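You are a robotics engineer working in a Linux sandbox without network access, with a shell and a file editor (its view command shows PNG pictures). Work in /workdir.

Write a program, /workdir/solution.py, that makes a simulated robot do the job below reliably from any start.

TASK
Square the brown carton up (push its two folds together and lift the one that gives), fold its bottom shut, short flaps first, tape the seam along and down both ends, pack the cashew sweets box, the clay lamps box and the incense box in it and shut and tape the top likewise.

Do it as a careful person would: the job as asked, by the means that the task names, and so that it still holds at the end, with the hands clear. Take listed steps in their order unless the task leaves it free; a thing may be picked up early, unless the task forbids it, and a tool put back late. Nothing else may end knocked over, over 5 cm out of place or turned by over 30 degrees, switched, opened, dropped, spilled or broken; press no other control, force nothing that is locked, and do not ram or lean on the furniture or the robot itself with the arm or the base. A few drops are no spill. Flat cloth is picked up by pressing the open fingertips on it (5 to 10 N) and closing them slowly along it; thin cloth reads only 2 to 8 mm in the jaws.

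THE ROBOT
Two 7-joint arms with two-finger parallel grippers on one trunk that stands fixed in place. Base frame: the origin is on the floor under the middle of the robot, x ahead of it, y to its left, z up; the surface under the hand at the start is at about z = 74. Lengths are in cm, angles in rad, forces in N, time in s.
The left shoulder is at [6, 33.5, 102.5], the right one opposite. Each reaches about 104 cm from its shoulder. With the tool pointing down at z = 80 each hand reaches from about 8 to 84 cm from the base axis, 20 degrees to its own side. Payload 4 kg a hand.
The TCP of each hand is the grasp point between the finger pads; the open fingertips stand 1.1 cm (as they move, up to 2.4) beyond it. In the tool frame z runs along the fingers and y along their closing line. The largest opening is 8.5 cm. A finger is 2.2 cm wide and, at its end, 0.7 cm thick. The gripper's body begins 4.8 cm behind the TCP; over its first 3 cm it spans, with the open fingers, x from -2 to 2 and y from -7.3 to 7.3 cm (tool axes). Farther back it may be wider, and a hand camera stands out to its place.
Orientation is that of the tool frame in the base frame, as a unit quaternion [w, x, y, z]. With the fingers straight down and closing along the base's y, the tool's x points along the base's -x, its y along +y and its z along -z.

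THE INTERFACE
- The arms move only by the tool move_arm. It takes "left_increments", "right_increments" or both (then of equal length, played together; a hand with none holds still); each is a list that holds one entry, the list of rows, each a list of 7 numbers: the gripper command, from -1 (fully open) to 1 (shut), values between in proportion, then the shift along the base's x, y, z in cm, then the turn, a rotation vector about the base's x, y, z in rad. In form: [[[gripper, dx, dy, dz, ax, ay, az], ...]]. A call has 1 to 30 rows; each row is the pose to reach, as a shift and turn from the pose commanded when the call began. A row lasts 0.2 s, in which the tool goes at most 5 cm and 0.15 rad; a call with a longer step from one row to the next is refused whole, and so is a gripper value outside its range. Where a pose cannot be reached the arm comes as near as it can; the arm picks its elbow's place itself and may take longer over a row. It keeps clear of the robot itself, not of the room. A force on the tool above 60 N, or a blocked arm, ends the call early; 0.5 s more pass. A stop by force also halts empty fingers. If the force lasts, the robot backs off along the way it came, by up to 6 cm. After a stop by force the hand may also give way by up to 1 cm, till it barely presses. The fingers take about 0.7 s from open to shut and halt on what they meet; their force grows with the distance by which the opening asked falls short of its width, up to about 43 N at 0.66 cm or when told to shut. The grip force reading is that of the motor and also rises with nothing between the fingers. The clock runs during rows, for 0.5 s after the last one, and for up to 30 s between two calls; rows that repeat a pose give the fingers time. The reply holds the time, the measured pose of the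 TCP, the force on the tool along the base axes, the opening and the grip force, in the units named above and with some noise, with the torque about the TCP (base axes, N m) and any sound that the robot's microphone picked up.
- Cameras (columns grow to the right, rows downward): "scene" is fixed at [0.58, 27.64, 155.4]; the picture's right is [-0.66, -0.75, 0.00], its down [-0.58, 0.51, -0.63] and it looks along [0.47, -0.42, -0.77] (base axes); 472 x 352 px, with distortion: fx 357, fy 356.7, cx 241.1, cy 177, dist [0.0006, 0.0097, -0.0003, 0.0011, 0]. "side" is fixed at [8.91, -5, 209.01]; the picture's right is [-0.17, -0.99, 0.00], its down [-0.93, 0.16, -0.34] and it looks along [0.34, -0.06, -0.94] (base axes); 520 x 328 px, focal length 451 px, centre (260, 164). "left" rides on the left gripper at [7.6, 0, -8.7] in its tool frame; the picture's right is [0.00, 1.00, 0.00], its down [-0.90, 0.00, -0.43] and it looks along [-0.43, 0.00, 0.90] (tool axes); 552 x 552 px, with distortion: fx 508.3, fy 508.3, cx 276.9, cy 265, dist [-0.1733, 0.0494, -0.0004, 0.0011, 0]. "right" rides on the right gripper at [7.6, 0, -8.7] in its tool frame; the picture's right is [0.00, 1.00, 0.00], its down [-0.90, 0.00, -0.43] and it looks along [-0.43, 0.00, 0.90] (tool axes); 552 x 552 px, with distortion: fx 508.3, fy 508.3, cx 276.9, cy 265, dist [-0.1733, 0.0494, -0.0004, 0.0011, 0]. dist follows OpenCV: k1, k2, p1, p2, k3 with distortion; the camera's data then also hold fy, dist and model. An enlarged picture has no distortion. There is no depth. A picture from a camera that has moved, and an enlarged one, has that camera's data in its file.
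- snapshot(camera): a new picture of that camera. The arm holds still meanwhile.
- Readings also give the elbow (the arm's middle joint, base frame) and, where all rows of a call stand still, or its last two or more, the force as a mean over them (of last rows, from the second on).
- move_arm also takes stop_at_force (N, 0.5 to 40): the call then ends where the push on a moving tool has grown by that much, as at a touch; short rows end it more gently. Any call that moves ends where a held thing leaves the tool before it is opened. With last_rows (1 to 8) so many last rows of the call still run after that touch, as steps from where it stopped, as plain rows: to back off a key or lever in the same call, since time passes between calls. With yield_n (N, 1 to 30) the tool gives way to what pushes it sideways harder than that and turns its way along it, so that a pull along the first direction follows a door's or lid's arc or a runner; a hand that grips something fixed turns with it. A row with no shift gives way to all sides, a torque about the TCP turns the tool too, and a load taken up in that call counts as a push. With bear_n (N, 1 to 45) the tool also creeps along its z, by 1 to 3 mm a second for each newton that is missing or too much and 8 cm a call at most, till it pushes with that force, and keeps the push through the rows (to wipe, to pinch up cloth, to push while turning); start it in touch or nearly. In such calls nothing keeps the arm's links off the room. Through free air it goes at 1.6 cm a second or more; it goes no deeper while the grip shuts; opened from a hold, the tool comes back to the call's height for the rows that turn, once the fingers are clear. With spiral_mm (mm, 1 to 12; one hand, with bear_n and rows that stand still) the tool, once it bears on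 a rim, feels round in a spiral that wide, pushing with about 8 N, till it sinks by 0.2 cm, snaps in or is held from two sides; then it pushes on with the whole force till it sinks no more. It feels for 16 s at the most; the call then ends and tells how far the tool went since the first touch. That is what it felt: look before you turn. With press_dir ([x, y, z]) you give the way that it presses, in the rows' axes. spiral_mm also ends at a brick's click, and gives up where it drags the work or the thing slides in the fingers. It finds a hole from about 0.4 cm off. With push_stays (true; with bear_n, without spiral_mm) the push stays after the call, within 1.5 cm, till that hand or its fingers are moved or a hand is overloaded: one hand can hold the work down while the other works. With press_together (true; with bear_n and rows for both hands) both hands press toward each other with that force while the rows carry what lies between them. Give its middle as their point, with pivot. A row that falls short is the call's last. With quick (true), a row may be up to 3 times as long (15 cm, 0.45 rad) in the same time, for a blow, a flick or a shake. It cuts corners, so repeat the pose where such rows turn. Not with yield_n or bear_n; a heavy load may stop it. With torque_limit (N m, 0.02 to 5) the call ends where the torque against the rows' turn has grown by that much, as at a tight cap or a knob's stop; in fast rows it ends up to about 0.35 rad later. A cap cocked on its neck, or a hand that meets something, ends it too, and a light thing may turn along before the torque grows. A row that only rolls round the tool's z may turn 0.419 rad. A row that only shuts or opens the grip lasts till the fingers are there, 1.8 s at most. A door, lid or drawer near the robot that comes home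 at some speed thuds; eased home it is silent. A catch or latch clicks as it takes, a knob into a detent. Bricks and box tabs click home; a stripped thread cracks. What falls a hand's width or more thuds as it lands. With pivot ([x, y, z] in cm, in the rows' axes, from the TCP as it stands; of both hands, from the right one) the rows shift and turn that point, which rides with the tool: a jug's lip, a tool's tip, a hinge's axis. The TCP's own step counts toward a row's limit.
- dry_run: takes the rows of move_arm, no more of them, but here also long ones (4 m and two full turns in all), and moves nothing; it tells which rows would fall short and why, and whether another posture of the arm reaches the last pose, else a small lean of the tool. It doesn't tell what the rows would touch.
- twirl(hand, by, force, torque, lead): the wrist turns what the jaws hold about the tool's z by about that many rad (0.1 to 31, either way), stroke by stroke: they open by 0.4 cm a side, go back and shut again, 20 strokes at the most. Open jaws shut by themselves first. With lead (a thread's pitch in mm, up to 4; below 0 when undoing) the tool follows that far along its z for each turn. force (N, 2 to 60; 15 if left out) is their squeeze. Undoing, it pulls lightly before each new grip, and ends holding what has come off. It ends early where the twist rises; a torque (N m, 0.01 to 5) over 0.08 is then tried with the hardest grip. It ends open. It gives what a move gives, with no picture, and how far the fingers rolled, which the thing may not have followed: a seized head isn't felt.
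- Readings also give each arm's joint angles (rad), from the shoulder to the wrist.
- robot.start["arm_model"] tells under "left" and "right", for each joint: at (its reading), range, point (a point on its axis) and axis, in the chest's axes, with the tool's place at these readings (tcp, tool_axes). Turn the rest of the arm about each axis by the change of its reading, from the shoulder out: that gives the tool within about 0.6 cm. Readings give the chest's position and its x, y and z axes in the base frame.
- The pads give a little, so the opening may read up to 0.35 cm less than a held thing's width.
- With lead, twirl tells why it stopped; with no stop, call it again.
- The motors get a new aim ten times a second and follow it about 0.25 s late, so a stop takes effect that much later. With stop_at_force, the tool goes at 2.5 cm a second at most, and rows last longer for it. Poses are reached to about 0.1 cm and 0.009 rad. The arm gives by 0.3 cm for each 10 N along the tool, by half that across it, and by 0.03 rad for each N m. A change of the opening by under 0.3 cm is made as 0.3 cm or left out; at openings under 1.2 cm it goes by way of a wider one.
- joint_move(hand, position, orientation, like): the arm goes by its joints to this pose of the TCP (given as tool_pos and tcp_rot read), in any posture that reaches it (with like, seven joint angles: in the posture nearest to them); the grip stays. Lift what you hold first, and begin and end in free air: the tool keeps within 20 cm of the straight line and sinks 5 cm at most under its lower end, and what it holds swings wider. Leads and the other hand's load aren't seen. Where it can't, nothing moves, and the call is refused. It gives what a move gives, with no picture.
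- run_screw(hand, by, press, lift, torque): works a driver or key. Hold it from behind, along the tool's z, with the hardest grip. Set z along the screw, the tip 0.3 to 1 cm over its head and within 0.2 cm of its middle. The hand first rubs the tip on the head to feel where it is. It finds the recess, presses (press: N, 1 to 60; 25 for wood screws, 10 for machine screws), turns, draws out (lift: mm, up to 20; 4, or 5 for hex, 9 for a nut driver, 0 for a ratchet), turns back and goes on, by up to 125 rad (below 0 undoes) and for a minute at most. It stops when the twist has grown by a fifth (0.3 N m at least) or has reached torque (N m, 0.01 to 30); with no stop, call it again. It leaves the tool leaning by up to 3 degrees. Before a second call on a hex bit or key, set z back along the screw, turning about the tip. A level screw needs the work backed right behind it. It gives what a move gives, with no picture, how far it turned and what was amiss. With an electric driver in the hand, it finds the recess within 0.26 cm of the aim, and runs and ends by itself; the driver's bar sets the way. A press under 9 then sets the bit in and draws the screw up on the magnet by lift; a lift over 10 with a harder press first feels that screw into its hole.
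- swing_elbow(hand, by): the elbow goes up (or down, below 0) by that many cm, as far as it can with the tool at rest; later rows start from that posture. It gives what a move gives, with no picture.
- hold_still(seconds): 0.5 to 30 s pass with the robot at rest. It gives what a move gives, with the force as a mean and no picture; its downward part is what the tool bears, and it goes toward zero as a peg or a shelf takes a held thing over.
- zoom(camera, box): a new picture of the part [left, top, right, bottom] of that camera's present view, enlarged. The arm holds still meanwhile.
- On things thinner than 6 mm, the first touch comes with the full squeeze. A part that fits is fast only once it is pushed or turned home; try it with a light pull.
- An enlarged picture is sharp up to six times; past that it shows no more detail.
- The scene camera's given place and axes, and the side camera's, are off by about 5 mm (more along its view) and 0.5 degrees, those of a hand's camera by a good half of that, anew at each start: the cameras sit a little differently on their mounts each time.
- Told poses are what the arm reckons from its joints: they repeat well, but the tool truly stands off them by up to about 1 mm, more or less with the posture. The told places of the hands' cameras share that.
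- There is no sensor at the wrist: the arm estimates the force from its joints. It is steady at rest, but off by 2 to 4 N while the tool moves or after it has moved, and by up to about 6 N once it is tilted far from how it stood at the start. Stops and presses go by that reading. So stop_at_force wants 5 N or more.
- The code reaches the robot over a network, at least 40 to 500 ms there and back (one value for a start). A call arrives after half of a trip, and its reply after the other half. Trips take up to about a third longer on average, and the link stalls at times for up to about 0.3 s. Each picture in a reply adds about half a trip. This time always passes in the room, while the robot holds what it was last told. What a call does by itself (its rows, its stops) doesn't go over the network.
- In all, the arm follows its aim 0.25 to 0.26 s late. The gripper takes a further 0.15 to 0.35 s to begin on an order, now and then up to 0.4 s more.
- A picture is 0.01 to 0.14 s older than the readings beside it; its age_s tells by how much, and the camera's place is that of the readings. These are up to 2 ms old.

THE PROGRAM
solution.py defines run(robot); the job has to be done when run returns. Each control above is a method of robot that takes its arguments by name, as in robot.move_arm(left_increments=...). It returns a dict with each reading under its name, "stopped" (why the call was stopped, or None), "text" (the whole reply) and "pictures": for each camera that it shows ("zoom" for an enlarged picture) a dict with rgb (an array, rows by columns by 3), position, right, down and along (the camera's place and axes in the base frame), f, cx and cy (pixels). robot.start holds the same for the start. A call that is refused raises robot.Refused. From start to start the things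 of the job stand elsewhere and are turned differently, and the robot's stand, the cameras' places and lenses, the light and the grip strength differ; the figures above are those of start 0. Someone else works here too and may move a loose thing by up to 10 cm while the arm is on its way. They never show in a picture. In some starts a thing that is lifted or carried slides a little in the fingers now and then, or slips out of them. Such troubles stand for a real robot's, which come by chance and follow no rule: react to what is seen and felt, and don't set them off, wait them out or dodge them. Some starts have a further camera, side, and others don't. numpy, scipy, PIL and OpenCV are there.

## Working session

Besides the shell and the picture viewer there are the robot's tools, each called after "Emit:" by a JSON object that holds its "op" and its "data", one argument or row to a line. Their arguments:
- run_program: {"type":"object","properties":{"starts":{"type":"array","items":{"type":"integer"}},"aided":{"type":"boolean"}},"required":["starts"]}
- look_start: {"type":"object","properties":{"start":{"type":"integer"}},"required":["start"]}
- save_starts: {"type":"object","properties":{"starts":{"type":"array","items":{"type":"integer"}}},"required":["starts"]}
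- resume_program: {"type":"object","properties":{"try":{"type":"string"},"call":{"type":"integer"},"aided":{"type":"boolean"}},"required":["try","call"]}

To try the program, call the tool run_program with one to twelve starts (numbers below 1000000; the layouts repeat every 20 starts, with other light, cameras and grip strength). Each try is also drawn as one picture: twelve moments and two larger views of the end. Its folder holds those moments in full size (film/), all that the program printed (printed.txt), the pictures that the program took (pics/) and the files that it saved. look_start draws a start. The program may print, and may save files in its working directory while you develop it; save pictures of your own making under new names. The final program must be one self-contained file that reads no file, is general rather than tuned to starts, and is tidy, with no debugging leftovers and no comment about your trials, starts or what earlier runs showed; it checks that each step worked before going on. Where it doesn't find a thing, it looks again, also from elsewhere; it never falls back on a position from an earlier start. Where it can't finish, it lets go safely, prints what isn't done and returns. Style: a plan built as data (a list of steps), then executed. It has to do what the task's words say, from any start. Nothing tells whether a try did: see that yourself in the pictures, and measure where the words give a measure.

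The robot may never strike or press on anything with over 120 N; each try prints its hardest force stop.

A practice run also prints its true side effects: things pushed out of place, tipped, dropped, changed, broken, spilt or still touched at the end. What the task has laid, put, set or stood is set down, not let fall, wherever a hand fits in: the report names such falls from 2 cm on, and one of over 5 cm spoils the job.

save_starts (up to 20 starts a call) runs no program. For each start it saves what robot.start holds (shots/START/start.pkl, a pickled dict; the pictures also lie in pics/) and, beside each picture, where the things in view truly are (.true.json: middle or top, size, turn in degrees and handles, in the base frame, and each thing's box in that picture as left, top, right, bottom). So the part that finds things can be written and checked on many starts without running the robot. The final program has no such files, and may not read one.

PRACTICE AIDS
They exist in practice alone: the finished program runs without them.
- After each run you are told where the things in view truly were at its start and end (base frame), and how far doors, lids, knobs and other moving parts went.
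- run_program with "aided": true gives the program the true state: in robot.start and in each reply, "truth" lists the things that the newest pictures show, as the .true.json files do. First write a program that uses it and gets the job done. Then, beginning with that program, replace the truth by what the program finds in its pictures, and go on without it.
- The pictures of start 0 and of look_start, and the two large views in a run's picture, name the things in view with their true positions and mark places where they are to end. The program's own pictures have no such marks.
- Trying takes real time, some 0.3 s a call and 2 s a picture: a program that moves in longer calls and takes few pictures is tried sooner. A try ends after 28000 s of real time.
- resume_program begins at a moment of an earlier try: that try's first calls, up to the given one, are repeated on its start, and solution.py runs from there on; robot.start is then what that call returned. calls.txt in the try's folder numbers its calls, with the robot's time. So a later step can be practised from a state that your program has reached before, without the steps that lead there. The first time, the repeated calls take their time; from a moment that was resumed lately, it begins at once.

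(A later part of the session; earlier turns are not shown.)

```bash
cd /workdir; cat dev/src/c_arms.py dev/src/d_job.py
```

```text
# ---------------------------------------------------------------- moving

FAST, STEADY, SLOW, CREEP = 23.0, 11.0, 4.0, 1.6    # cm a second
ROW_TIME, ROW_TURN, MOST_ROWS = 0.2, 0.14, 30
SIDE_STIFFNESS, DOWN_STIFFNESS = 15.0, 22.0         # N for each cm that a hand is held back
ELBOW_SWING = 26.0                                  # how far an elbow may swing from straight up


class Chain:
    """An arm's joints, to foresee where its elbow goes."""

    def __init__(self, model, chest):
        self.zero, self.axes = vec(*model["at"]), np.array(model["axis"])
        self.points = np.array([*model["point"], model["tcp"]]) + chest
        self.tool_axes = np.transpose(model["tool_axes"])

    def posture(self, joints):
        """The places of the joints and the TCP, the joints' axes and the tool's."""
        turn, points, axes = np.eye(3), [self.points[0]], []
        turns = Rotation.from_rotvec((joints - self.zero)[:, None] * self.axes).as_matrix()
        for own, axis, link in zip(turns, self.axes, np.diff(self.points, axis=0)):
            turn = turn @ own
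            points.append(points[-1] + turn @ link)
            axes.append(turn @ axis)
        return np.array(points), np.array(axes), turn @ self.tool_axes

    def reaching(self, joints, aim):
        """The nearest joint angles that put the tool at a nearby aim."""
        for _ in range(2):
            points, axes, tool = self.posture(joints)
            slopes = np.hstack([np.cross(axes, points[7] - points[:7]) / 30, axes])
            error = np.r_[(aim.at - points[7]) / 30, turn_between(tool, aim.axes)]
            joints = joints + slopes @ np.linalg.solve(slopes.T @ slopes + 1e-4 * np.eye(6), error)
        return joints

    def swing(self, joints):
        shoulder, elbow, wrist = self.posture(joints)[0][[1, 3, 5]]
        side = unit(np.cross(Z, wrist - shoulder))
        return np.degrees(np.arccos(np.clip(side @ unit(np.cross(elbow - shoulder, wrist - shoulder)), -1, 1)))


class Arms:
    """Both arms, driven by absolute aims, with their elbows kept up and so off the room's walls."""

    def __init__(self, robot):
        self.robot, self.reading = robot, robot.start
        self.chains = {hand: Chain(robot.start["arm_model"][hand], robot.start["chest position"]) for hand in SIDES}
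        self.aims = {hand: self.pose(hand).opened(OPEN) for hand in SIDES}
        self.holding = dict.fromkeys(SIDES)
        self.sounds = []

    def joints(self, hand):
        return vec(*self.reading[hand + "_joint angles"])

    def pose(self, hand):
        axes = Rotation.from_quat(np.roll(self.reading[hand + "_tcp_rot"], -1)).as_matrix()
        return Aim(vec(*self.reading[hand + "_tool_pos"]), axes, self.reading[hand + "_width"])

    def force(self, hand):
        return vec(*self.reading[hand + "_contact_force"])

    def squeeze(self, leftward):
        """How hard the two hands press toward each other."""
        return (self.force("left") - self.force("right")) @ leftward / 2

    def wait(self, seconds):
        self._note(self.robot.hold_still(seconds=seconds))

    def move(self, speed=FAST, **ways):
        """Take the named hands through their lists of aims, together."""
        count = max(map(len, ways.values()))
        stages = [{hand: way[min(k, len(way) - 1)] for hand, way in ways.items()} for k in range(count)]
        while stages:
            rows = self._rows(stages, speed)
            watched = [hand for hand in ways if hand == "left" or speed == FAST]
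            count = min([MOST_ROWS] + [self._rows_with_elbow_up(hand, rows[:MOST_ROWS]) for hand in watched])
            stages = rows[self._play(rows[:count]):]

    def move_both(self, speed, way):
        """The same, with each hand's aims given as a function of its side."""
        self.move(speed, **{hand: way(side) for hand, side in SIDES.items()})

    def shift(self, speed, **shifts):
        self.move(speed, **{hand: [self.aims[hand].shifted(by)] for hand, by in shifts.items()})

    def grip(self, hand, opening):
        self.move(**{hand: [self.aims[hand].opened(opening)]})

    def touch(self, force=7.0, **shifts):
        """Shift the named hands till one of them meets something; tells whether one did."""
        starts = dict(self.aims)
        goals = {hand: starts[hand].shifted(by) for hand, by in shifts.items()}
        length = max(np.linalg.norm(by) for by in shifts.values())
        self._play(self._rows([goals], max(2.5, length / 5)), stop_at_force=force)
        if "as much as was asked" not in (self.reading["stopped"] or ""):
            return False
        for hand, by in shifts.items():
            self.aims[hand] = starts[hand].shifted((self.pose(hand).at - starts[hand].at) @ unit(by) * unit(by))
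        return True

    def _rows(self, stages, speed):
        rows, last = [], self.aims
        for stage in stages:
            legs = {hand: (aim.at - last[hand].at, turn_between(last[hand].axes, aim.axes))
                    for hand, aim in stage.items()}
            count = max(max(np.linalg.norm(shift) / (speed * ROW_TIME), np.linalg.norm(turn) / ROW_TURN, 1)
                        for shift, turn in legs.values())
            for part in sweep(0, 1, 1.001 / count):
                rows.append({hand: Aim(last[hand].at + part * shift,
                                       Rotation.from_rotvec(part * turn).as_matrix() @ last[hand].axes,
                                       stage[hand].opening) for hand, (shift, turn) in legs.items()})
            last = stage
        return rows

    def _rows_with_elbow_up(self, hand, rows):
        """Raise an elbow that has swung out; gives how many of the rows it then stays up for."""
        chain = self.chains[hand]
        if chain.swing(self.joints(hand)) > ELBOW_SWING - 10:
            self._note(self.robot.swing_elbow(hand=hand, by=30))
        joints = self.joints(hand)
        limit = max(ELBOW_SWING, chain.swing(joints) + 10)
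        for count, row in enumerate(rows):
            joints = chain.reaching(joints, row[hand])
            if count > 1 and chain.swing(joints) > limit:
                return count
        return len(rows)

    def _play(self, rows, **options):
        """Run rows as one call; gives how many of them are done."""
        for hand in rows[0]:
            start = self.aims[hand]
            options[hand + "_increments"] = [[
                [float(value) for value in (np.clip(1 - 2 * aim.opening / OPEN, -1, 1), *(aim.at - start.at),
                                            *turn_between(start.axes, aim.axes))]
                for aim in (row[hand] for row in rows)]]
        self._note(self.robot.move_arm(**options))
        self.aims.update(rows[-1])
        stop, text = self.reading["stopped"] or "", self.reading["text"]
        for hand, aim in self.aims.items():
            if "now the measured one" in text or f"{hand} hand out of reach" in text:
                self.aims[hand] = self.pose(hand).opened(aim.opening)
        lost = re.search(r"row (\d+) \((\w+) hand\): the held thing left", text)
        if lost and self.holding[lost[2]]:
            thing, self.holding[lost[2]] = self.holding[lost[2]], None
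            raise Trouble(f"the {thing} slipped out of the fingers")
        if lost:
            return int(lost[1]) - 1
        if stop and "as much as was asked" not in stop:
            raise Trouble(stop)
        for hand, aim in rows[-1].items():
            if np.linalg.norm(self.aims[hand].at - aim.at) > 2.0 and not stop:
                raise Trouble(f"the {hand} hand cannot reach")
        return len(rows)

    def _note(self, reading):
        self.reading = reading
        for line in re.findall(r"heard: (.*)", reading["text"]):
            self.sounds += re.findall(r"\w+", line)


# ---------------------------------------------------------------- what is known of the work

PLACE_SPREAD = (5, 5, 20)
BOX_SPOTS = [Place(52, 16), Place(42, 8), Place(60, 6), Place(50, 28), Place(48, -8)]
GUN_SPOTS = [Place(48, -55), Place(58, -62), Place(40, -62), Place(52, -42)]
CARTON_SPOTS = [Place(48, -20), Place(54, -12), Place(42, -12), Place(50, -28)]


def overlook(place, side, apart=20):
    return looking(place.origin + vec(3, side * apart, 54), place.origin + 14 * Z)


def above(place, height):
    return looking(place.origin + height * Z, place.origin, place.axes[:, 0])


@dataclass(frozen=True)
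class Box:
    place: Place
    size: tuple

    def corners(self, margin=0.0):
        length, width, _ = self.size
        return self.place.world(box_block((length + 2 * margin, width + 2 * margin, 0)))[[0, 2, 6, 4], :2]

    def nears(self, other, margin):
        return cv2.intersectConvexConvex(np.float32(self.corners(margin)), np.float32(other.corners()))[0] > 0


class Job:
    """The robot, and what it has seen of the table and the things on it."""

    def __init__(self, robot):
        self.robot, self.arms, self.cameras = robot, Arms(robot), {}
        self.near_edge = self.left_edge = self.site = self.tape_site = None
        self.carton = self.posture = self.skew = self.folds = None
        self.gun = self.gun_home = self.gun_grip = None
        self.boxes, self.tape_laid = {}, False

    def view(self, hand):
        picture = self.robot.snapshot(camera=hand)["pictures"][hand]
        if hand not in self.cameras:
            grey = table_colour(picture)
            self.cameras[hand] = grey, mount_error(View(picture, grey, np.zeros(3)), self.arms.pose(hand))
        return View(picture, *self.cameras[hand])

    def views_from(self, **aims):
        if any(np.linalg.norm(aim.at - self.arms.aims[hand].at) > 2.5 for hand, aim in aims.items()):
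            self.arms.move(**{hand: [aim] for hand, aim in aims.items()})
        return [self.view(hand) for hand in aims]

    def carton_views(self):
        """Views of the carton by the free hands: where it was last, then from other spots."""
        hands = [hand for hand in SIDES if not self.arms.holding[hand]]
        for spot in filter(None, [self.carton] + CARTON_SPOTS):
            yield self.views_from(**{hand: overlook(spot, SIDES[hand]) for hand in hands})

    def see_flat_carton(self):
        for views in self.carton_views():
            guesses = [(x, y, turn + 90) for x, y, turn in views[0].blobs("carton", 1, 300, 1)]
            values, match = best_fit(views, "carton", standing([FLAT_CARTON]), guesses, PLACE_SPREAD)
            if match > 0.7:
                ways_round = [Place(*values[:2], wrapped(values[2] + half)) for half in (0, 180)]
                self.carton = min(ways_round, key=lambda place: slit_brightness(views, place))
                return
        raise Trouble("the flat carton is not to be seen")

    def see_carton(self, posture, folds):
        """Find the squared carton, which should rest in this posture with its flaps about so."""
        for views in self.carton_views():
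            spots = [(self.carton.x, self.carton.y)]
            spots += [blob[:2] for blob in views[0].blobs("carton", 1.3 * posture.waist, 200, 1)]
            guesses = [(*spot, self.carton.turn, 0, *folds) for spot in spots]
            spread = (*PLACE_SPREAD, 2 if any(folds) else 15, *(20 if fold else 3 for fold in folds))
            values, match = best_fit(views, "carton", posture.shape, guesses, spread)
            if match > 0.6:
                self.carton, self.posture, self.skew, self.folds = Place(*values[:3]), posture, values[3], values[4:]
                return views
        raise Trouble("the carton does not rest as it should")

    def find_box(self, name, views, floor=0.0):
        """Look for a box in these views, lying flat or on its long side."""
        length, width, height = BOXES[name]
        guesses = list(views[0].blobs(name, floor + height / 2, 12, 1.5))
        guesses += [astuple(self.boxes[name].place)] if name in self.boxes else []
        fits = {size: best_fit(views, name, standing([box_block(size) + floor * Z]), guesses, PLACE_SPREAD)
                for size in ((length, width, height), (length, height, width))}
        size = max(fits, key=lambda size: fits[size][1] + 0.15 * (size[1] == width))
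        values, match = fits[size]
        if match > 0.55:
            self.boxes[name] = Box(Place(*values[:2], wrapped(values[2] + 20, 180) - 20), size)
        return match > 0.55

    def see_boxes(self, names):
        missing = set(names)
        for spot in BOX_SPOTS:
            views = self.views_from(left=above(spot, 62))
            missing = {name for name in missing if not self.find_box(name, views)}
            if not missing:
                return views[0]
        raise Trouble(f"not to be seen: {', '.join(sorted(missing))}")

    def find_gun(self, views):
        guesses = [(x, y, turn + half) for x, y, turn in views[0].blobs("tape gun", 5, 25, 4) for half in (0, 180)]
        values, match = best_fit(views, "tape gun", standing([GUN_HUB, GUN_HANDLE]), guesses, PLACE_SPREAD)
        if match > 0.7:
            self.gun = Place(*values[:2], wrapped(values[2]))
        return match > 0.7

    def see_gun(self):
        for spot in GUN_SPOTS:
            views = self.views_from(right=above(spot, 56))
            if self.find_gun(views):
                return views[0]
        raise Trouble("the tape gun is not to be seen")


def slit_brightness(views, place):
    """How bright the flat carton is where the slits between its upper flaps should be."""
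    grid = block(np.r_[-12:-6:0.5, 6:12:0.5], FOLD - END_WALL + np.arange(-1, 1.1, 0.1), [1.0]).reshape(24, -1, 3)
    return sum(sample(view.rgb[..., 0], view.pixels(place.world(grid))).min(1).mean() for view in views)


def survey(job):
    """Find the things and the table's edges, and choose where to work."""
    arms, ways = job.arms, {}
    for (hand, side), first in zip(SIDES.items(), (above(BOX_SPOTS[0], 62), above(GUN_SPOTS[0], 56))):
        chain = arms.chains[hand]
        unwound = chain.posture(chain.zero * (1, 1, 1, 1, 1, 1, 0.5))[2]
        ways[hand] = [Aim(vec(45, side * 30, TABLE + 40), unwound, OPEN), first]
    arms.move(**ways)
    view = job.see_boxes(BOXES)
    leftmost = max(box.corners()[:, 1].max() for box in job.boxes.values())
    job.left_edge = leftmost + first_edge(view, vec(view.eye[0] + 8, leftmost, TABLE), Y, 30)
    view = job.see_gun()
    job.near_edge = job.gun.x - first_edge(view, vec(job.gun.x, view.eye[1], TABLE), -X, 40)
    job.gun_home = job.gun
    job.see_flat_carton()
    job.site = Place(np.clip(45, job.near_edge + 13, job.near_edge + 20), max(-10, job.gun.y + 43))
    job.tape_site = Place(np.clip(40, job.near_edge + 11, job.near_edge + 19), max(-22, job.gun.y + 28), -60)
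```

```bash
cd /workdir; cat dev/src/e_boxes.py dev/src/f_carton.py
```

```text
# ---------------------------------------------------------------- the boxes

LEFT_SHOULDER, HAND_LENGTH, EASY_REACH = vec(6, 33.5, 102.5), 31.0, (30.0, 66.0)
GRIP_BEHIND = 2.1     # a box is held so far behind its middle that hand and camera fit between the flaps
CARRY_HEIGHT = 4.6
FLOOR = 2 * CARD


def strain(aim):
    """By how much the left wrist is too near its shoulder or too far from it; below zero when it is neither."""
    distance = np.linalg.norm(aim.at - HAND_LENGTH * aim.axes[:, 2] - LEFT_SHOULDER)
    return max(EASY_REACH[0] - distance, distance - EASY_REACH[1])


def box_grip(box, lean=0.0):
    """The aim of the left hand with its fingers open round a box."""
    _, width, height = box.size
    return box.place.aim(vec(-GRIP_BEHIND, 0, max(1.0, height - 2.3)), rot(Y, -lean) @ DOWN, width + 1.8)


def box_look(box, lean):
    """The aim, a little above the grip, from which the left hand's camera sees all of a box."""
    grip = box_grip(box, lean).opened(OPEN)
    return grip.shifted(grip.axes @ vec(6, 0, -14))


def is_handy(job, name, box):
    """Whether a box is clear of the work and of the other boxes, and within easy reach."""
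    (near, right), (far, _) = box.corners().min(0), box.corners().max(0)
    in_the_way = right < job.site.y + 27 and near < job.site.x + 17 and far > job.site.x - 17
    crowded = any(box.nears(other, 3.0) for key, other in job.boxes.items() if key != name)
    return strain(box_grip(box)) < 0 and right > job.site.y + 19 and not in_the_way and not crowded


def free_place(job, name):
    """The nearest place where a box would be handy, with room to spare."""
    box = job.boxes[name]
    roomy = (box.size[0] + 2.5, box.size[1] + 2.5, box.size[2])
    places = [Place(*values) for values in product(np.arange(job.near_edge, 70, 1.5),
                                                   np.arange(job.site.y + 20, 42, 1.5), (0, -90))]
    for place in sorted(places, key=box.place.distance):
        corners = Box(place, roomy).corners()
        on_table = corners[:, 0].min() > job.near_edge and corners[:, 1].max() < job.left_edge - 1
        if on_table and strain(box_grip(Box(place, roomy))) < -2 and is_handy(job, name, Box(place, roomy)):
            return place
    return None


def take_box(job, name):
    """Grip a box with the left hand after a close look; gives the lean of the hand."""
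    arms = job.arms
    for _ in range(4):
        box = job.boxes[name]
        lean = min((0, 15, -15, 30, -30, 45), key=lambda lean: max(2, strain(box_grip(box, lean)), strain(box_look(box, lean))))
        aim = box_look(box, lean)
        arms.move(left=[aim.shifted(max(0, min(12, arms.aims["left"].at[2] - aim.at[2])) * Z), aim])
        if not job.find_box(name, [job.view("left")]):
            job.see_boxes([name])
        elif job.boxes[name].place.distance(box.place) < 2:
            break
    else:
        raise Trouble(f"the {name} is not where it was seen")
    box = job.boxes[name] = replace(job.boxes[name], place=replace(
        job.boxes[name].place, turn=box.place.turn + wrapped(job.boxes[name].place.turn - box.place.turn, 180)))
    grip = box_grip(box, lean)
    arms.move(left=[grip.shifted(6 * Z), grip.shifted(3 * Z)])
    if arms.touch(left=-3 * Z) and arms.aims["left"].at[2] > grip.at[2] + 0.8:
        raise Trouble(f"the fingers met something above the {name}")
    arms.grip("left", box.size[1] - 0.5)
    if arms.pose("left").opening < box.size[1] - 0.42:
        arms.grip("left", grip.opening)
        raise Trouble(f"the {name} is not between the fingers")
    arms.holding["left"] = name
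    return lean


def set_down(job, hand, drop, opening):
    """Lower what a hand holds till it stands, and let go of it."""
    arms = job.arms
    arms.touch(6.0, **{hand: -drop * Z})
    arms.holding[hand] = None
    arms.grip(hand, opening)


def clear_site(job):
    """Move the boxes that are in the way, or hard to get at, to free places on the left."""
    arms = job.arms
    arms.move(right=[overlook(job.site, -1, 34)])
    for _ in BOXES:
        goals = {name: free_place(job, name) for name, box in job.boxes.items() if not is_handy(job, name, box)}
        names = [name for name in goals if goals[name]]
        if not names:
            return
        name = max(names, key=lambda name: (finger_room(job, name), job.boxes[name].place.y))
        lean = take_box(job, name)
        goal = Box(goals[name], job.boxes[name].size)
        held = arms.aims["left"]
        there = box_grip(goal, lean).opened(held.opening)
        arms.move(STEADY, left=[held.shifted(CARRY_HEIGHT * Z), there.shifted(CARRY_HEIGHT * Z), there.shifted(1.5 * Z)])
        set_down(job, "left", 2.0, OPEN)
        job.boxes[name] = goal
        arms.shift(FAST, left=8 * Z)


def finger_room(job, name):
    """Whether the open fingers fit between a box and its neighbours."""
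    box = job.boxes[name]
    fingers = Box(Place(*box.place.world(-GRIP_BEHIND * X)[:2], box.place.turn), (2.2, box.size[1] + 4.4, 0))
    return not any(fingers.nears(other, 0.3) for key, other in job.boxes.items() if key != name)


def site_is_clear(job):
    job.see_boxes(BOXES)
    return all(is_handy(job, name, box) for name, box in job.boxes.items())


def pack(job, name, slot):
    """Set a box down across the carton's floor, so far left of its middle."""
    arms = job.arms
    arms.move(right=[overlook(job.site, -1, 34)])
    lean = take_box(job, name)
    held, size = arms.aims["left"], job.boxes[name].size
    goal = Box(Place(*job.carton.world(slot * Y)[:2], job.carton.turn), size)
    there = box_grip(goal, lean).opened(held.opening)
    over = UPRIGHT.top + FLAP + 2.0
    arms.move(STEADY, left=[held.shifted(over * Z), there.shifted(over * Z)])
    arms.touch(6.0, left=-over * Z)
    if arms.aims["left"].at[2] > there.at[2] + FLOOR + 1.6:
        raise Trouble(f"the {name} does not go down into the carton")
    arms.holding["left"] = None
    arms.grip("left", size[1] + 0.9)
    arms.shift(STEADY, left=(over + 2) * Z)


def look_inside(job):
    return job.views_from(left=above(job.carton, 46), right=overlook(job.site, -1, 34))


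def is_packed(job, name):
    if job.find_box(name, look_inside(job), FLOOR):
        corners = np.column_stack([job.boxes[name].corners(), [TABLE] * 4])
        if (abs(job.carton.local(corners)[:, :2]) < (FLANK + 0.5, END + 0.5)).all():
            return True
    job.see_boxes([name])
    return False


def packed_faces(job, names):
    """Where along the carton the inner sides of two packed boxes are."""
    middles = {name: job.carton.local(job.boxes[name].place.origin)[1] for name in names}
    return sorted(middle - np.sign(middle) * job.boxes[name].size[1] / 2 for name, middle in middles.items())


def make_room(job, names):
    """Open the fingers between two packed boxes, which slides them toward the ends."""
    arms = job.arms
    between = job.carton.aim(vec(-1.7, np.mean(packed_faces(job, names)), FLOOR + 1.6), DOWN)
    arms.move(left=[between.shifted(21 * Z)] * 3)
    arms.move(STEADY, left=[between.shifted(5 * Z)])
    arms.touch(10.0, left=-5 * Z)
    arms.move(left=[arms.aims["left"].opened(opening) for opening in sweep(1.0, 6.0, 0.5)])
    arms.grip("left", 5.0)
    arms.shift(STEADY, left=21 * Z)


def has_room(job, names):
    views = look_inside(job)
    return all(job.find_box(name, views, FLOOR) for name in names) and min(map(abs, packed_faces(job, names))) > 3.6


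# ---------------------------------------------------------------- the carton

UNFOLDED, TENTED, CLOSED = (0, 0, 0, 0), (88, 88, 50, 50), (90, 90, 90, 90)
SQUEEZE, PINCH = 18.0, 0.4
OVERFOLD = 131.0      # the walls spring back to square from about here


def outward(side, lean):
    """A hand leaning out to its own side, with its camera on the outside."""
    return rot(X, -side * lean) @ rot(Z, side * 90) @ DOWN


def flat_site(job):
    return Place(job.site.x, job.site.y + END - FOLD)


def lay_straight(job):
    """Slide the flat carton to the work site under two fingertips."""
    arms = job.arms
    job.see_flat_carton()
    start = job.carton
    goal = replace(flat_site(job), turn=start.turn - np.clip(start.turn, -90, 90))
    spot = 10 * rot(Z, -(start.turn + goal.turn) / 2) @ Y

    def on(place, side, height):
        return Place(*place.world(side * spot)[:2]).aim(height * Z, rot(X, -side * 15) @ DOWN)

    arms.move_both(FAST, lambda side: [on(start, side, 10), on(start, side, 2.2)])
    for hand in SIDES:
        if not arms.touch(**{hand: -2.5 * Z}):
            raise Trouble("the fingertips do not meet the flat carton")
    heights = {side: arms.pose(hand).tip[2] - TABLE - 7 / DOWN_STIFFNESS for hand, side in SIDES.items()}
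    arms.move_both(STEADY / 2, lambda side: [on(place, side, heights[side])
                                             for place in [start, start] + start.way_to(goal) + [goal]])
    arms.move_both(STEADY, lambda side: [on(goal, side, 6)])
    job.carton = goal


def lies_straight(job):
    job.see_flat_carton()
    return job.carton.distance(flat_site(job)) < 1.8 and abs(job.carton.turn) < 4


def square_up(job):
    """Push the two folds together, lift the right one and swing it over past square."""
    arms, flat = job.arms, job.carton
    leftward = flat.axes[:, 1]
    arms.move_both(FAST, lambda side: [flat.aim(vec(0, side * (FOLD + 1.7), height), DOWN) for height in (12, 1.8)])
    for hand in SIDES:
        if not arms.touch(**{hand: -2.6 * Z}) or arms.pose(hand).tip[2] > TABLE + 0.3:
            raise Trouble("the fingertips do not reach the table beside the folds")
    arms.shift(SLOW, left=-0.2 * Z, right=0.3 * Z + leftward)
    for _ in range(6):
        missing = SQUEEZE + arms.force("right") @ leftward
        if missing < 3:
            break
        arms.shift(CREEP, right=missing / SIDE_STIFFNESS * leftward)
    else:
        raise Trouble("the folds are not between the hands")
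    holds = {hand: (flat.local(arms.pose(hand).tip), flat.local(arms.aims[hand].tip)) for hand in SIDES}

    def eased(hand, angle, preload):
        measured, aimed = holds[hand]
        return aimed + np.interp(angle, [24, 40], [0, 1]) * (measured + preload - aimed)

    def pushing(angle):
        """The right fingers lean out at first, since the fold gives to a push on its lower edge."""
        preload = vec(0, np.interp(angle, [90, 115], [0.45, 0.15]), np.interp(angle, [50, 100], [-0.1, -0.45]))
        swing = END_WALL * (rot(X, -angle) - rot(X, -2)) @ -Y
        lean, contact = rot(X, np.interp(angle, [5, 16, 24, 50], [0, 30, 30, 0])), vec(0, 0.7, 0.4)
        return flat.aim(eased("right", angle, preload) + swing + contact - lean @ contact, lean @ DOWN)

    def stopping(angle, away=np.zeros(3)):
        share = np.interp(angle, [32, 76], [0, 1])
        lean = rot(Z, -share * np.interp(flat.x, [38, 48], [25, 0])) @ rot(X, -50 * share)
        return flat.aim(eased("left", angle, -0.35 * Y) + 0.6 * share * Z + away, lean @ DOWN)

    def swing_up(speed, angles):
        arms.move(speed, left=[stopping(angle) for angle in angles], right=[pushing(angle) for angle in angles])

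    swing_up(SLOW, sweep(2, 40, 1.5))
    if not 1 < -arms.force("right") @ leftward < SQUEEZE + 3:
        raise Trouble("the right fold does not give")
    swing_up(STEADY, sweep(40, 100, 4))
    arms.move(left=[stopping(70, 3 * Y + Z), stopping(50, 9 * Y + 10 * Z), stopping(35, 14 * Y + 22 * Z)])
    arms.move(STEADY, right=[pushing(angle) for angle in sweep(100, OVERFOLD, 3)])
    arms.wait(8)
    arms.move(STEADY, right=[pushing(angle).shifted(np.interp(angle, [110, OVERFOLD], [0.8, 0]) * Z)
                             for angle in sweep(OVERFOLD, 70, 4)])
    arms.shift(FAST, right=8 * Z - 3 * leftward)
    job.carton = Place(*flat.world((FOLD - END) * Y)[:2], flat.turn)


def is_square(job):
    job.see_carton(TUBE, UNFOLDED)
    return abs(job.skew) < 8


def clamp(job, hold, leftward):
    """Bring both hands in on two opposite walls; hold(side, gap) gives their aims. Gives the gap reached."""
    arms, gap = job.arms, -0.5
    for _ in range(3):
        arms.move_both(SLOW, lambda side: [hold(side, gap)])
        if abs(arms.squeeze(leftward) - 10) < 3:
            return gap
        gap -= (10 - arms.squeeze(leftward)) / SIDE_STIFFNESS
    raise Trouble("the carton is not between the hands")


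def tumble(job, posture, way):
    """Hold the carton by its short walls and roll it a quarter turn, away from the robot or toward it."""
    arms, start = job.arms, job.carton
    back = np.interp(start.x, [38, 51], [-15, -45])
    first = back if way > 0 else back + 90
    offset = 1.3 * X if posture == UPRIGHT else np.zeros(3)

    def hold(side, gap, height=job.posture.waist, angle=0.0):
        share = angle / 90
        place = Place(*((1 - share) * vec(start.x, start.y, start.turn) + share * vec(job.site.x, job.site.y, 0)))
        tip = rot(Y, way * angle) @ offset + vec(0, side * (END + 0.7 + gap), height)
        return place.aim(tip, rot(Y, first + way * angle) @ outward(side, 55), 4.0)

    arms.move_both(FAST, lambda side: [hold(side, 7, 26), hold(side, 2)])
    gap = clamp(job, hold, start.axes[:, 1])
    high = np.hypot(TUBE.depth, TUBE.waist) + 1.2
    arms.move_both(STEADY, lambda side: [hold(side, gap, high, angle) for angle in [0, *sweep(0, 90, 6)]]
                   + [hold(side, gap, posture.waist + 1.0, 90)])
    arms.touch(5.0, left=-1.8 * Z, right=-1.8 * Z)
    arms.shift(SLOW, left=2 * Y, right=-2 * Y)
    arms.move_both(FAST, lambda side: [hold(side, 7, 26, 90)])
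    job.carton = job.site


def rests(job, posture, folds=UNFOLDED):
    job.see_carton(posture, folds)
    return job.carton.distance(job.site) < 5


def press_down(job, aim, force):
    """Bring the left fingertips down on the carton's top and bear on it."""
    arms = job.arms
    arms.move(SLOW, left=[aim.shifted(-0.3 * Z)])
    for _ in range(3):
        missing = force - arms.force("left")[2]
        if abs(missing) < 4:
            return
        arms.shift(CREEP, left=-missing / DOWN_STIFFNESS * Z)
    raise Trouble("the left hand finds no top to bear on")


def fold_flaps(job):
    """Fold both short flaps, keep them down with the left hand, then fold and crease the long ones."""
    arms, carton = job.arms, job.carton

    def on_flap(out, fold, radius, off):
        along, face = flap_axes(out, fold)
        return job.posture.waist * Z + hinge(out) + radius * along + off * face

    def straddling(fold, radius=6.0, away=np.zeros(3)):
        tip = on_flap(Y, fold, radius, 0.3) + vec(-1.5, -OPEN / 2, 0) + away
        return carton.aim(tip, rot(Y, -13) @ DOWN, OPEN)

    def pushing(side, out, fold, away=np.zeros(3)):
        axes = outward(side, 32)
        off = CARD / 2 + abs(flap_axes(out, fold)[1] @ axes[:, :2]) @ (0.95, 0.7)
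        tip = on_flap(out, fold, 6.5, off) + (3.5 * side - 5.5) * Y if out[0] else on_flap(out, fold, 5.5, off)
        return carton.aim(tip + away, axes)

    def pinching(fold, opening, back=0.0):
        """A push on one long flap alone would shift the carton, so the first is turned by its edge."""
        axes = rot(Y, -fold) @ outward(-1, 72)
        return carton.aim(on_flap(X, fold, 5.4, 0) - (END - 3.4) * Y - back * axes[:, 2], axes, opening)

    edge = END - OPEN / 2
    arms.move(left=[straddling(0, away=3 * Y + 8 * Z), straddling(0, away=2 * Y)],
              right=[pushing(-1, -Y, 0, 8 * Z - 5 * Y), pushing(-1, -Y, 0, -2 * Y)])
    folds = [0, *sweep(0, 88, 7)]
    arms.move(STEADY, left=[straddling(fold) for fold in folds] + [straddling(88), straddling(88, edge)],
              right=[pushing(-1, -Y, fold) for fold in folds + [100]])
    arms.move(SLOW, left=[straddling(95, edge)])
    arms.move(right=[pushing(-1, -Y, 100, 6 * Z - 9 * Y), pinching(0, 4, 7), pinching(0, 4)])
    arms.grip("right", PINCH)
    arms.move(STEADY, right=[pinching(fold, PINCH) for fold in sweep(0, 68, 4)])
    arms.move(STEADY, left=[straddling(95, edge, vec(-1.5, 0, 6))])
    arms.move(left=[straddling(95, edge, vec(-2, 0, 12)), pushing(1, -X, 0, 6 * Z - 2 * X), pushing(1, -X, 0, -2 * X)])
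    arms.move(STEADY, left=[pushing(1, -X, fold) for fold in [0, *sweep(0, 88, 6)]])
    press_down(job, pushing(1, -X, 90), 14)
    arms.move(STEADY, right=[pinching(fold, 2) for fold in sweep(68, 35)] + [pinching(35, 2, 6)])
    arms.move(right=[pushing(-1, X, 20, vec(2, -6, 2)), pushing(-1, X, 20, X)])
    arms.move(STEADY, right=[pushing(-1, X, fold) for fold in sweep(20, 92, 6)])
    arms.wait(4)
    arms.move_both(STEADY, lambda side: [pushing(side, -side * X, fold) for fold in sweep(90, 30, 10)]
                   + [pushing(side, -side * X, 30, 5 * Z + side * 3 * Y)])


def flaps_are_folded(job):
    job.see_carton(job.posture, TENTED)
    return min(job.folds) > 30


def swivel(job, to_tape):
    """Hold the carton by its long walls and turn it to the taping site, or back to the work site."""
    arms, start = job.arms, job.carton
    goal = job.tape_site if to_tape else job.site

    def hold(side, gap, lift=0.0, place=start):
        tip = vec(-side * (FLANK + 1.15 + gap), 0, job.posture.waist + 1.0 + lift)
        return place.aim(tip, rot(Y, -side * 12) @ rot(X, -side * 20) @ DOWN, 6.0)

    arms.move_both(FAST, lambda side: [hold(side, 2.5, 14), hold(side, 2)])
    gap = clamp(job, hold, -start.axes[:, 0])
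    arms.move_both(STEADY, lambda side: [hold(side, gap, 0.9, place) for place in [start] + start.way_to(goal)])
    arms.move_both(SLOW, lambda side: [hold(side, gap, 0, goal)] * 2 + [hold(side, 2, 0, goal)])
    arms.move_both(FAST, lambda side: [hold(side, 2.5, 14, goal)])
    job.carton = goal


def is_ready_to_tape(job):
    return flaps_are_folded(job) and job.carton.distance(job.tape_site) < 3 \
        and abs(job.carton.turn - job.tape_site.turn) < 8
```

```bash
cd /workdir; cat dev/src/g_tape.py dev/src/h_plan.py dev/wrap.py
```

```text
# ---------------------------------------------------------------- the tape

GUN_HOLD = Aim(GUN_GRIP, rot(Y, -45) @ DOWN, SHUT)    # the right hand in the gun's frame
HANDLE_WIDTH = 2.2
TAPE_DOWN = 6.0                 # how far down each end the roller goes
WALL_PRESS, TOP_PRESS = 1.3, 0.6    # how far the roller is aimed into the card
END_RIPS, TOP_RIPS = 3, 12      # the tape rips off the roll about every 2 cm


def at_gun(place, hold=GUN_HOLD):
    return Aim(place.world(hold.at), place.axes @ hold.axes, SHUT)


def rolling(job, roller, tilt, place=None):
    """The aim that has the gun's roller at a point of the carton's frame, its handle tilted ahead."""
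    place, axes = place or job.carton, rot(X, tilt) @ np.column_stack([-Z, Y, X])
    return Aim(place.world(roller + axes @ (job.gun_grip.at - GUN_ROLLER)), place.axes @ axes @ job.gun_grip.axes, SHUT)


def gun_ready(job):
    site = job.tape_site
    return rolling(job, 14 * Z, 20, Place(site.x - 2, site.y - 25, site.turn))


def see_gun_grip(job):
    """Measure how the gun sits in the fingers, from where the hand's camera sees its hub."""
    hand = job.arms.pose("right")

    def hold(values):
        return Aim(GUN_GRIP + vec(values[0], 0, values[1]), rot(Y, -values[2]) @ DOWN, SHUT)

    def shape(values):
        grip = hold(values)
        return [hand.at + (GUN_HUB + values[3] * Y - grip.at) @ grip.axes @ hand.axes.T]

    values, match = best_fit([job.view("right")], "tape gun", shape,
                             [(0, 0, lean, 0) for lean in (45, 35, 55)], (0.2, 0.2, 8, 0.3))
    if match < 0.5 or hand.opening < HANDLE_WIDTH - 0.6:
        raise Trouble("the tape gun does not sit right in the fingers")
    job.gun_grip = hold(values)


def take_gun(job):
    arms = job.arms
    for _ in range(4):
        expected = job.gun
        eye = expected.world(vec(-3, -1, 36))
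        if not job.find_gun(job.views_from(right=looking(eye, expected.world(vec(-3, -1, 0)), expected.axes[:, 0]))):
            job.see_gun()
        elif job.gun.distance(expected) < 2:
            break
    else:
        raise Trouble("the tape gun is not where it was seen")
    grip = at_gun(job.gun).opened(5.5)
    arms.move(right=[grip.shifted(12 * Z), grip.shifted(4.5 * Z)])
    if arms.touch(8.0, right=-4.5 * Z) and arms.aims["right"].at[2] > grip.at[2] + 0.5:
        raise Trouble("the fingers met something above the tape gun's handle")
    arms.grip("right", SHUT)
    if abs(arms.pose("right").opening - HANDLE_WIDTH) > 0.6:
        arms.grip("right", grip.opening)
        raise Trouble("the tape gun's handle is not between the fingers")
    arms.holding["right"], job.gun_grip, job.gun_home = "tape gun", GUN_HOLD, job.gun
    arms.shift(SLOW, right=2 * Z)
    arms.move(right=[at_gun(job.gun).shifted(26 * Z), gun_ready(job)])


def holds_gun(job):
    if job.arms.holding["right"]:
        see_gun_grip(job)
    return bool(job.arms.holding["right"])


def return_gun(job):
    arms = job.arms
    if arms.holding["right"]:
        home = at_gun(job.gun_home, job.gun_grip)
        arms.move(right=[home.shifted(26 * Z), home.shifted(3 * Z)])
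        set_down(job, "right", 3.4, 5.5)
        arms.shift(STEADY, right=12 * Z)


def gun_is_back(job):
    job.see_gun()
    return job.gun.distance(job.gun_home) < 3 and abs(wrapped(job.gun.turn - job.gun_home.turn)) < 15


def tape_seam(job):
    """With the left hand holding the flaps shut, roll tape up one end, along the seam and down the other."""
    arms, job.tape_laid = job.arms, False
    if not arms.holding["right"]:
        take_gun(job)
    job.see_carton(job.posture, TENTED)
    carton, top = job.carton, job.posture.top
    wall, over, low = END + CARD / 2 + ROLLER_RADIUS, top + ROLLER_RADIUS, top - TAPE_DOWN

    def roll(speed, *points):
        """Take the roller through points (y, z, tilt); gives how often the tape ripped off the roll."""
        before = arms.sounds.count("rip")
        arms.move(speed, right=[rolling(job, vec(0, y, z), tilt) for y, z, tilt in points])
        return arms.sounds.count("rip") - before

    def roller():
        hand, grip = arms.pose("right"), job.gun_grip
        return carton.local(hand.at + hand.axes @ grip.axes.T @ (GUN_ROLLER - grip.at))

    both_flaps = carton.aim(vec(0, -5, top + 0.45), rot(Z, 55) @ rot(Y, -28) @ DOWN, OPEN)
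    near_flap = carton.aim(vec(-6.6, 0, top + 0.5), rot(Y, -50) @ rot(Z, 90) @ DOWN)
    arms.move(left=[both_flaps.shifted(12 * Z), both_flaps.shifted(6 * Z)])
    press_down(job, both_flaps, 26)

    arms.move(right=[rolling(job, vec(14, 2, top + 4), 30), rolling(job, vec(0, wall + 2.5, top + 3), 25),
                     rolling(job, vec(0, wall + 2.5, low), 10)])
    see_gun_grip(job)
    rips = roll(SLOW, (wall - 0.8, low, 10))
    first = roller()[1]
    rips += roll(CREEP, (first - WALL_PRESS, low, 10), (first - WALL_PRESS, over - TOP_PRESS - 0.2, 10),
                 (first - 3, over - TOP_PRESS, 10))
    level = roller()[2] - TOP_PRESS
    rips += roll(CREEP, (first - 3, level, 10), (3.5, level, 10))

    arms.shift(SLOW, left=2.5 * Z)
    arms.move(left=[near_flap.shifted(4 * Z), near_flap.shifted(1.5 * Z)])
    press_down(job, near_flap, 26)

    second = first - 2 * wall
    rips += roll(2 * CREEP, *[(y, level, np.interp(-y, [-3.5, 10], [10, 52])) for y in sweep(3.5, second + 1.2, 0.35)])
    rips += roll(CREEP, (second + 0.4, level - 0.3, 52), (second + 0.6, top - 0.3, 52), (second + WALL_PRESS, top - 0.7, 52))
    second = roller()[1] + WALL_PRESS
    rips += roll(CREEP, (second, top - 0.7, 52), (second, low, 52))
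    arms.wait(1)
    snaps = arms.sounds.count("snap")
    roll(SLOW, *[(second, low + 0.4, tilt) for tilt in sweep(52, 32, 2)])
    job.tape_laid = rips >= 2 * END_RIPS + TOP_RIPS and arms.sounds.count("snap") > snaps
    roll(STEADY, (second - 4, low + 1, 35), (second - 4, top, 35))
    arms.shift(SLOW, left=2.5 * Z)
    arms.move(left=[near_flap.shifted(12 * Z)], right=[gun_ready(job)])


def is_taped(job):
    job.see_carton(job.posture, CLOSED)
    return job.tape_laid and min(job.folds) > 75


# ---------------------------------------------------------------- the plan

@dataclass(frozen=True)
class Step:
    name: str
    act: Callable
    worked: Callable
    tries: int = 3


def shutting(end):
    return [
        Step(f"fold the {end} flaps, short ones first", fold_flaps, flaps_are_folded),
        Step(f"turn the {end} seam to the tape gun", partial(swivel, to_tape=True), is_ready_to_tape),
        Step(f"take the tape gun for the {end}", take_gun, holds_gun),
        Step(f"tape the {end} seam", tape_seam, is_taped),
        Step(f"put the tape gun back after the {end}", return_gun, gun_is_back),
    ]


def tumbling(name, posture, way):
    return Step(name, partial(tumble, posture=posture, way=way), partial(rests, posture=posture))


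def packing(name, slot):
    return Step(f"pack the {name}", partial(pack, name=name, slot=slot), partial(is_packed, name=name))


OUTER_BOXES = ("cashew sweets box", "clay lamps box")

PLAN = [
    Step("find the things", survey, lambda job: job.tape_site is not None),
    Step("clear the work site", clear_site, site_is_clear),
    Step("lay the flat carton straight", lay_straight, lies_straight, tries=4),
    Step("square the carton up", square_up, is_square),
    tumbling("stand it bottom up", BOTTOM_UP, 1),
    *shutting("bottom"),
    Step("turn the carton back", partial(swivel, to_tape=False), partial(rests, posture=BOTTOM_UP, folds=CLOSED)),
    tumbling("lay it on its side", ON_ITS_SIDE, -1),
    tumbling("stand it upright", UPRIGHT, -1),
    packing(OUTER_BOXES[0], -4.2),
    packing(OUTER_BOXES[1], 4.2),
    Step("slide those two apart", partial(make_room, names=OUTER_BOXES), partial(has_room, names=OUTER_BOXES)),
    packing("incense box", 0.0),
    *shutting("top"),
]


def back_off(job):
    """Draw both hands back along their fingers and up, clear of the work."""
    ways = {}
    for hand, aim in job.arms.aims.items():
        back = aim.shifted(-4 * aim.axes[:, 2])
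        ways[hand] = [back, back.shifted(max(0, TABLE + 32 - back.at[2]) * Z)]
    job.arms.move(STEADY, **ways)


def attempt(job, what, action):
    """Run an action; gives its result and whether it went without trouble."""
    try:
        return action(job), True
    except (Trouble, job.robot.Refused) as trouble:
        print(f"{what}: {trouble}")
        return False, False


def carry_out(job, step):
    for _ in range(step.tries):
        if not attempt(job, step.name, step.act)[1]:
            attempt(job, step.name, back_off)
        if attempt(job, step.name, step.worked)[0]:
            return True
    return False


def run(robot):
    job = Job(robot)
    for number, step in enumerate(PLAN):
        if not carry_out(job, step):
            print("Not done: " + "; ".join(left.name for left in PLAN[number:]))
            return
    print("The carton is packed and taped.")


# ================================================================ development wrapper
import pickle, glob, traceback, sys
np.set_printoptions(precision=2, suppress=True, linewidth=250)
_log = None
def LOG(*a):
    global _log
    _log = _log or open('log.txt', 'w')
    print(*a, file=_log, flush=True)

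def _ab(n): return ''.join(w[0] for w in n.replace('brown carton ', '').split())
def _v(a): return '(' + ','.join(f'{x:.1f}' for x in a) + ')'
def _i(a): return '(' + ','.join(f'{x:.0f}' for x in a) + ')'

class Proxy:
    def __init__(s, robot, n):
        s.robot, s.n, s.start, s.Refused, s.truth, s.seen = robot, n, robot.start, robot.Refused, {}, []
        s.note(robot.start); s.clock = 0; s.film = False
    def note(s, r):
        s.seen = [t['name'] for t in r.get('truth', [])]
        for t in r.get('truth', []): s.truth[t['name']] = t
    def state(s):
        T = s.truth
        out = ' '.join(f"{_ab(n)}={T[n]['now']:g}" for n in sorted(s.seen) if 'now' in T[n] and abs(T[n]['now']) > 1 and 'back wall' not in n and 'right wall' not in n)
        if 'brown carton' in s.seen:
            c = T['brown carton']; out += f" C{_v(c['centre'])}{c['yaw']:g},{c['tilt']:g}"
        return out
    def __getattr__(s, name):
        def call(**kw):
            f = sys._getframe(1); who = []
            while f:
                if f.f_code.co_name not in ('_play', 'move', 'move_both', 'shift', 'grip', 'call', 'touch', '<listcomp>', '<lambda>'):
                    who.append(f'{f.f_code.co_name}:{f.f_lineno}')
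                f = f.f_back
            who = who[0].replace('_rows_with_elbow_up', 'elbow')
            try:
                r = getattr(s.robot, name)(**kw)
            except s.Refused as e:
                LOG('   REFUSED', name, who, e); raise
            s.n += 1; s.note(r)
            if 'left_tool_pos' in r:
                s.clock = r['clock']
                hs = [h for h in SIDES if h + '_increments' in kw or kw.get('hand') == h or np.linalg.norm(r[h + '_contact_force']) > 6]
                line = ' '.join(f"{h[0].upper()}{_v(r[h+'_tool_pos'])}F{_i(r[h+'_contact_force'])}w{r[h+'_width']:.1f}" for h in hs)
                warn = f" e{_i(r[kw['hand']+'_elbow'])}" if name == 'swing_elbow' else ''
                for h in SIDES:
                    q = r[h + '_joint angles']
                    if abs(q[5]) > 1.97 or abs(q[6]) > 2.9 or q[3] < 0.35 or q[3] > 2.45 or abs(r[h+'_elbow'][1]) > 52: warn += f" ?{h[0]}q{_v(q)}e{_i(r[h+'_elbow'])}"
                std = ('stops so far', 'hardest press', 'clock', 'left_', 'right_', 'chest', 'left joints allow', 'right joints allow')
                ex = [l.replace('the force on the tool changed by as much as was asked', 'TOUCH').split('; the commanded')[0] for l in r['text'].split('\n') if l and not l.startswith(std) and not (name == 'swing_elbow' and 'out of reach' in l)]
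                LOG(f"{s.n} {r['clock']:.0f}s {who} {line} | {s.state()}{warn}", *(['!', *ex] if ex else []))
                if s.film and name == 'move_arm': s.shot()
            elif who.split(':')[0] != 'shot':
                LOG(f"{s.n} pic {kw.get('camera')}")
            return r
        return call
    def shot(s):
        s.snapshot(camera='scene')

def _watch(name, report):
    plain = getattr(Job, name)
    def watched(job, *a, **k):
        r = plain(job, *a, **k)
        try: LOG('   seen', name, report(job, job.robot.truth, r, *a))
        except KeyError: pass
        return r
    setattr(Job, name, watched)

def _p(p): return f'({p.x:.1f},{p.y:.1f},{p.turn:.1f})'
def _err(p, t, per=360): return '' if t is None else f" err({p.x-t['centre'][0]:.2f},{p.y-t['centre'][1]:.2f},{wrapped(p.turn-t['yaw'],per):.1f})"
def _flat(T):
    c = T.get('brown carton')
    return c and {'centre': Place(*c['centre'][:2], c['yaw']).world([8.5, 0, 0]), 'yaw': c['yaw'] + 90}
_watch('see_flat_carton', lambda j, T, r: _p(j.carton) + _err(j.carton, _flat(T)))
_watch('see_carton', lambda j, T, r, *a: f'{_p(j.carton)} skew {j.skew:.1f} folds {_i(j.folds)}')
_watch('find_box', lambda j, T, r, n, *a: f'{n} {r} ' + (_p(j.boxes[n].place) + str(j.boxes[n].size) + _err(j.boxes[n].place, T.get(n), 180) if r else ''))
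_watch('find_gun', lambda j, T, r, *a: f'{r} ' + (_p(j.gun) + _err(j.gun, T.get('red tape gun')) if r else ''))
_best_fit = best_fit
_fits = []
def best_fit(views, name, shape, guesses, spread):
    values, match = _best_fit(views, name, shape, guesses, spread)
    LOG('      fit', name, None if values is None else _v(values), f'{match:.2f}')
    if values is not None and name in ('carton', 'tape gun') or match < 0.55:
        ims = []
        for v in views:
            im = (v.rgb * 120).clip(0, 255).astype(np.uint8).copy()
            im[cv2.morphologyEx(v.masks[name], cv2.MORPH_GRADIENT, np.ones((2, 2))) > 0] = (255, 0, 255)
            if values is not None:
                parts = shape(values)
                for p in v.outline(parts)[0] @ v.pixels(np.vstack(parts)): cv2.circle(im, tuple(p.round().astype(int)), 1, (0, 255, 0), -1)
            ims.append(im)
        cv2.imwrite(f'fit_{_fits[0].n:03d}_{_ab(name)}.jpg', np.hstack(ims)[..., ::-1])
    return values, match

_moves = []
_plain_play = Arms._play
def _play(self, rows, **o):
    q0 = {h: self.joints(h) for h in rows[0]}
    n = _plain_play(self, rows, **o)
    if not o:
        _moves.extend((h, q0[h], [(r[h].at, r[h].axes) for r in rows], self.joints(h)) for h in q0)
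        pickle.dump(_moves, open('moves.pkl', 'wb'))
    return n
Arms._play = _play

def run(robot):
    first, state, n = 0, None, 0
    if RESUME:
        first, state, n = pickle.load(open(glob.glob(f'/workdir/runs/{RESUME[0]}*/state_{RESUME[1]:03d}.pkl')[0], 'rb'))
    robot = Proxy(robot, n); _fits.append(robot)
    if 'arm_model' not in robot.start:
        first0 = pickle.load(open('/workdir/shots/0/start.pkl', 'rb'))
        robot.start = {**robot.hold_still(seconds=0.5), 'arm_model': first0['arm_model']}
    job = Job(robot)
    kinds = {c.__name__: c for c in (Aim, Place, Posture, Box)}
    def pack_(o):
        if type(o) in kinds.values(): return ('@', type(o).__name__, {k: pack_(v) for k, v in o.__dict__.items()})
        return {k: pack_(v) for k, v in o.items()} if isinstance(o, dict) else o
    def unpack_(o):
        if isinstance(o, tuple) and len(o) == 3 and isinstance(o[0], str) and o[0] == '@': return kinds[o[1]](**unpack_(o[2]))
        return {k: unpack_(v) for k, v in o.items()} if isinstance(o, dict) else o
    if state:
        job.__dict__.update(unpack_(state[0])); job.arms.__dict__.update(unpack_(state[1]))
    if HOOK: HOOK(job)
    for number, step in enumerate(PLAN):
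        if number < first: continue
        if number > LAST: break
        LOG(f'== {number} {step.name}')
        robot.film = number in FILM
        try:
            ok = carry_out(job, step)
        except Exception:
            print(traceback.format_exc()[-900:]); ok = False
        if not ok:
            robot.shot()
            print(f'FAILED step {number} {step.name} at call {robot.n}, {robot.clock} s'); return
        pickle.dump((number + 1, (pack_({k: v for k, v in job.__dict__.items() if k not in ('robot', 'arms')}),
                                  pack_({k: v for k, v in job.arms.__dict__.items() if k not in ('robot', 'reading', 'chains')})), robot.n),
                    open(f'state_{robot.n:03d}.pkl', 'wb'))
        LOG(f'   done {number} at call {robot.n}')
    print(f'done to step {min(LAST, len(PLAN) - 1)}, call {robot.n}, {robot.clock} s')

RESUME, LAST, FILM, HOOK, TRIES = None, 99, (), None, None
```

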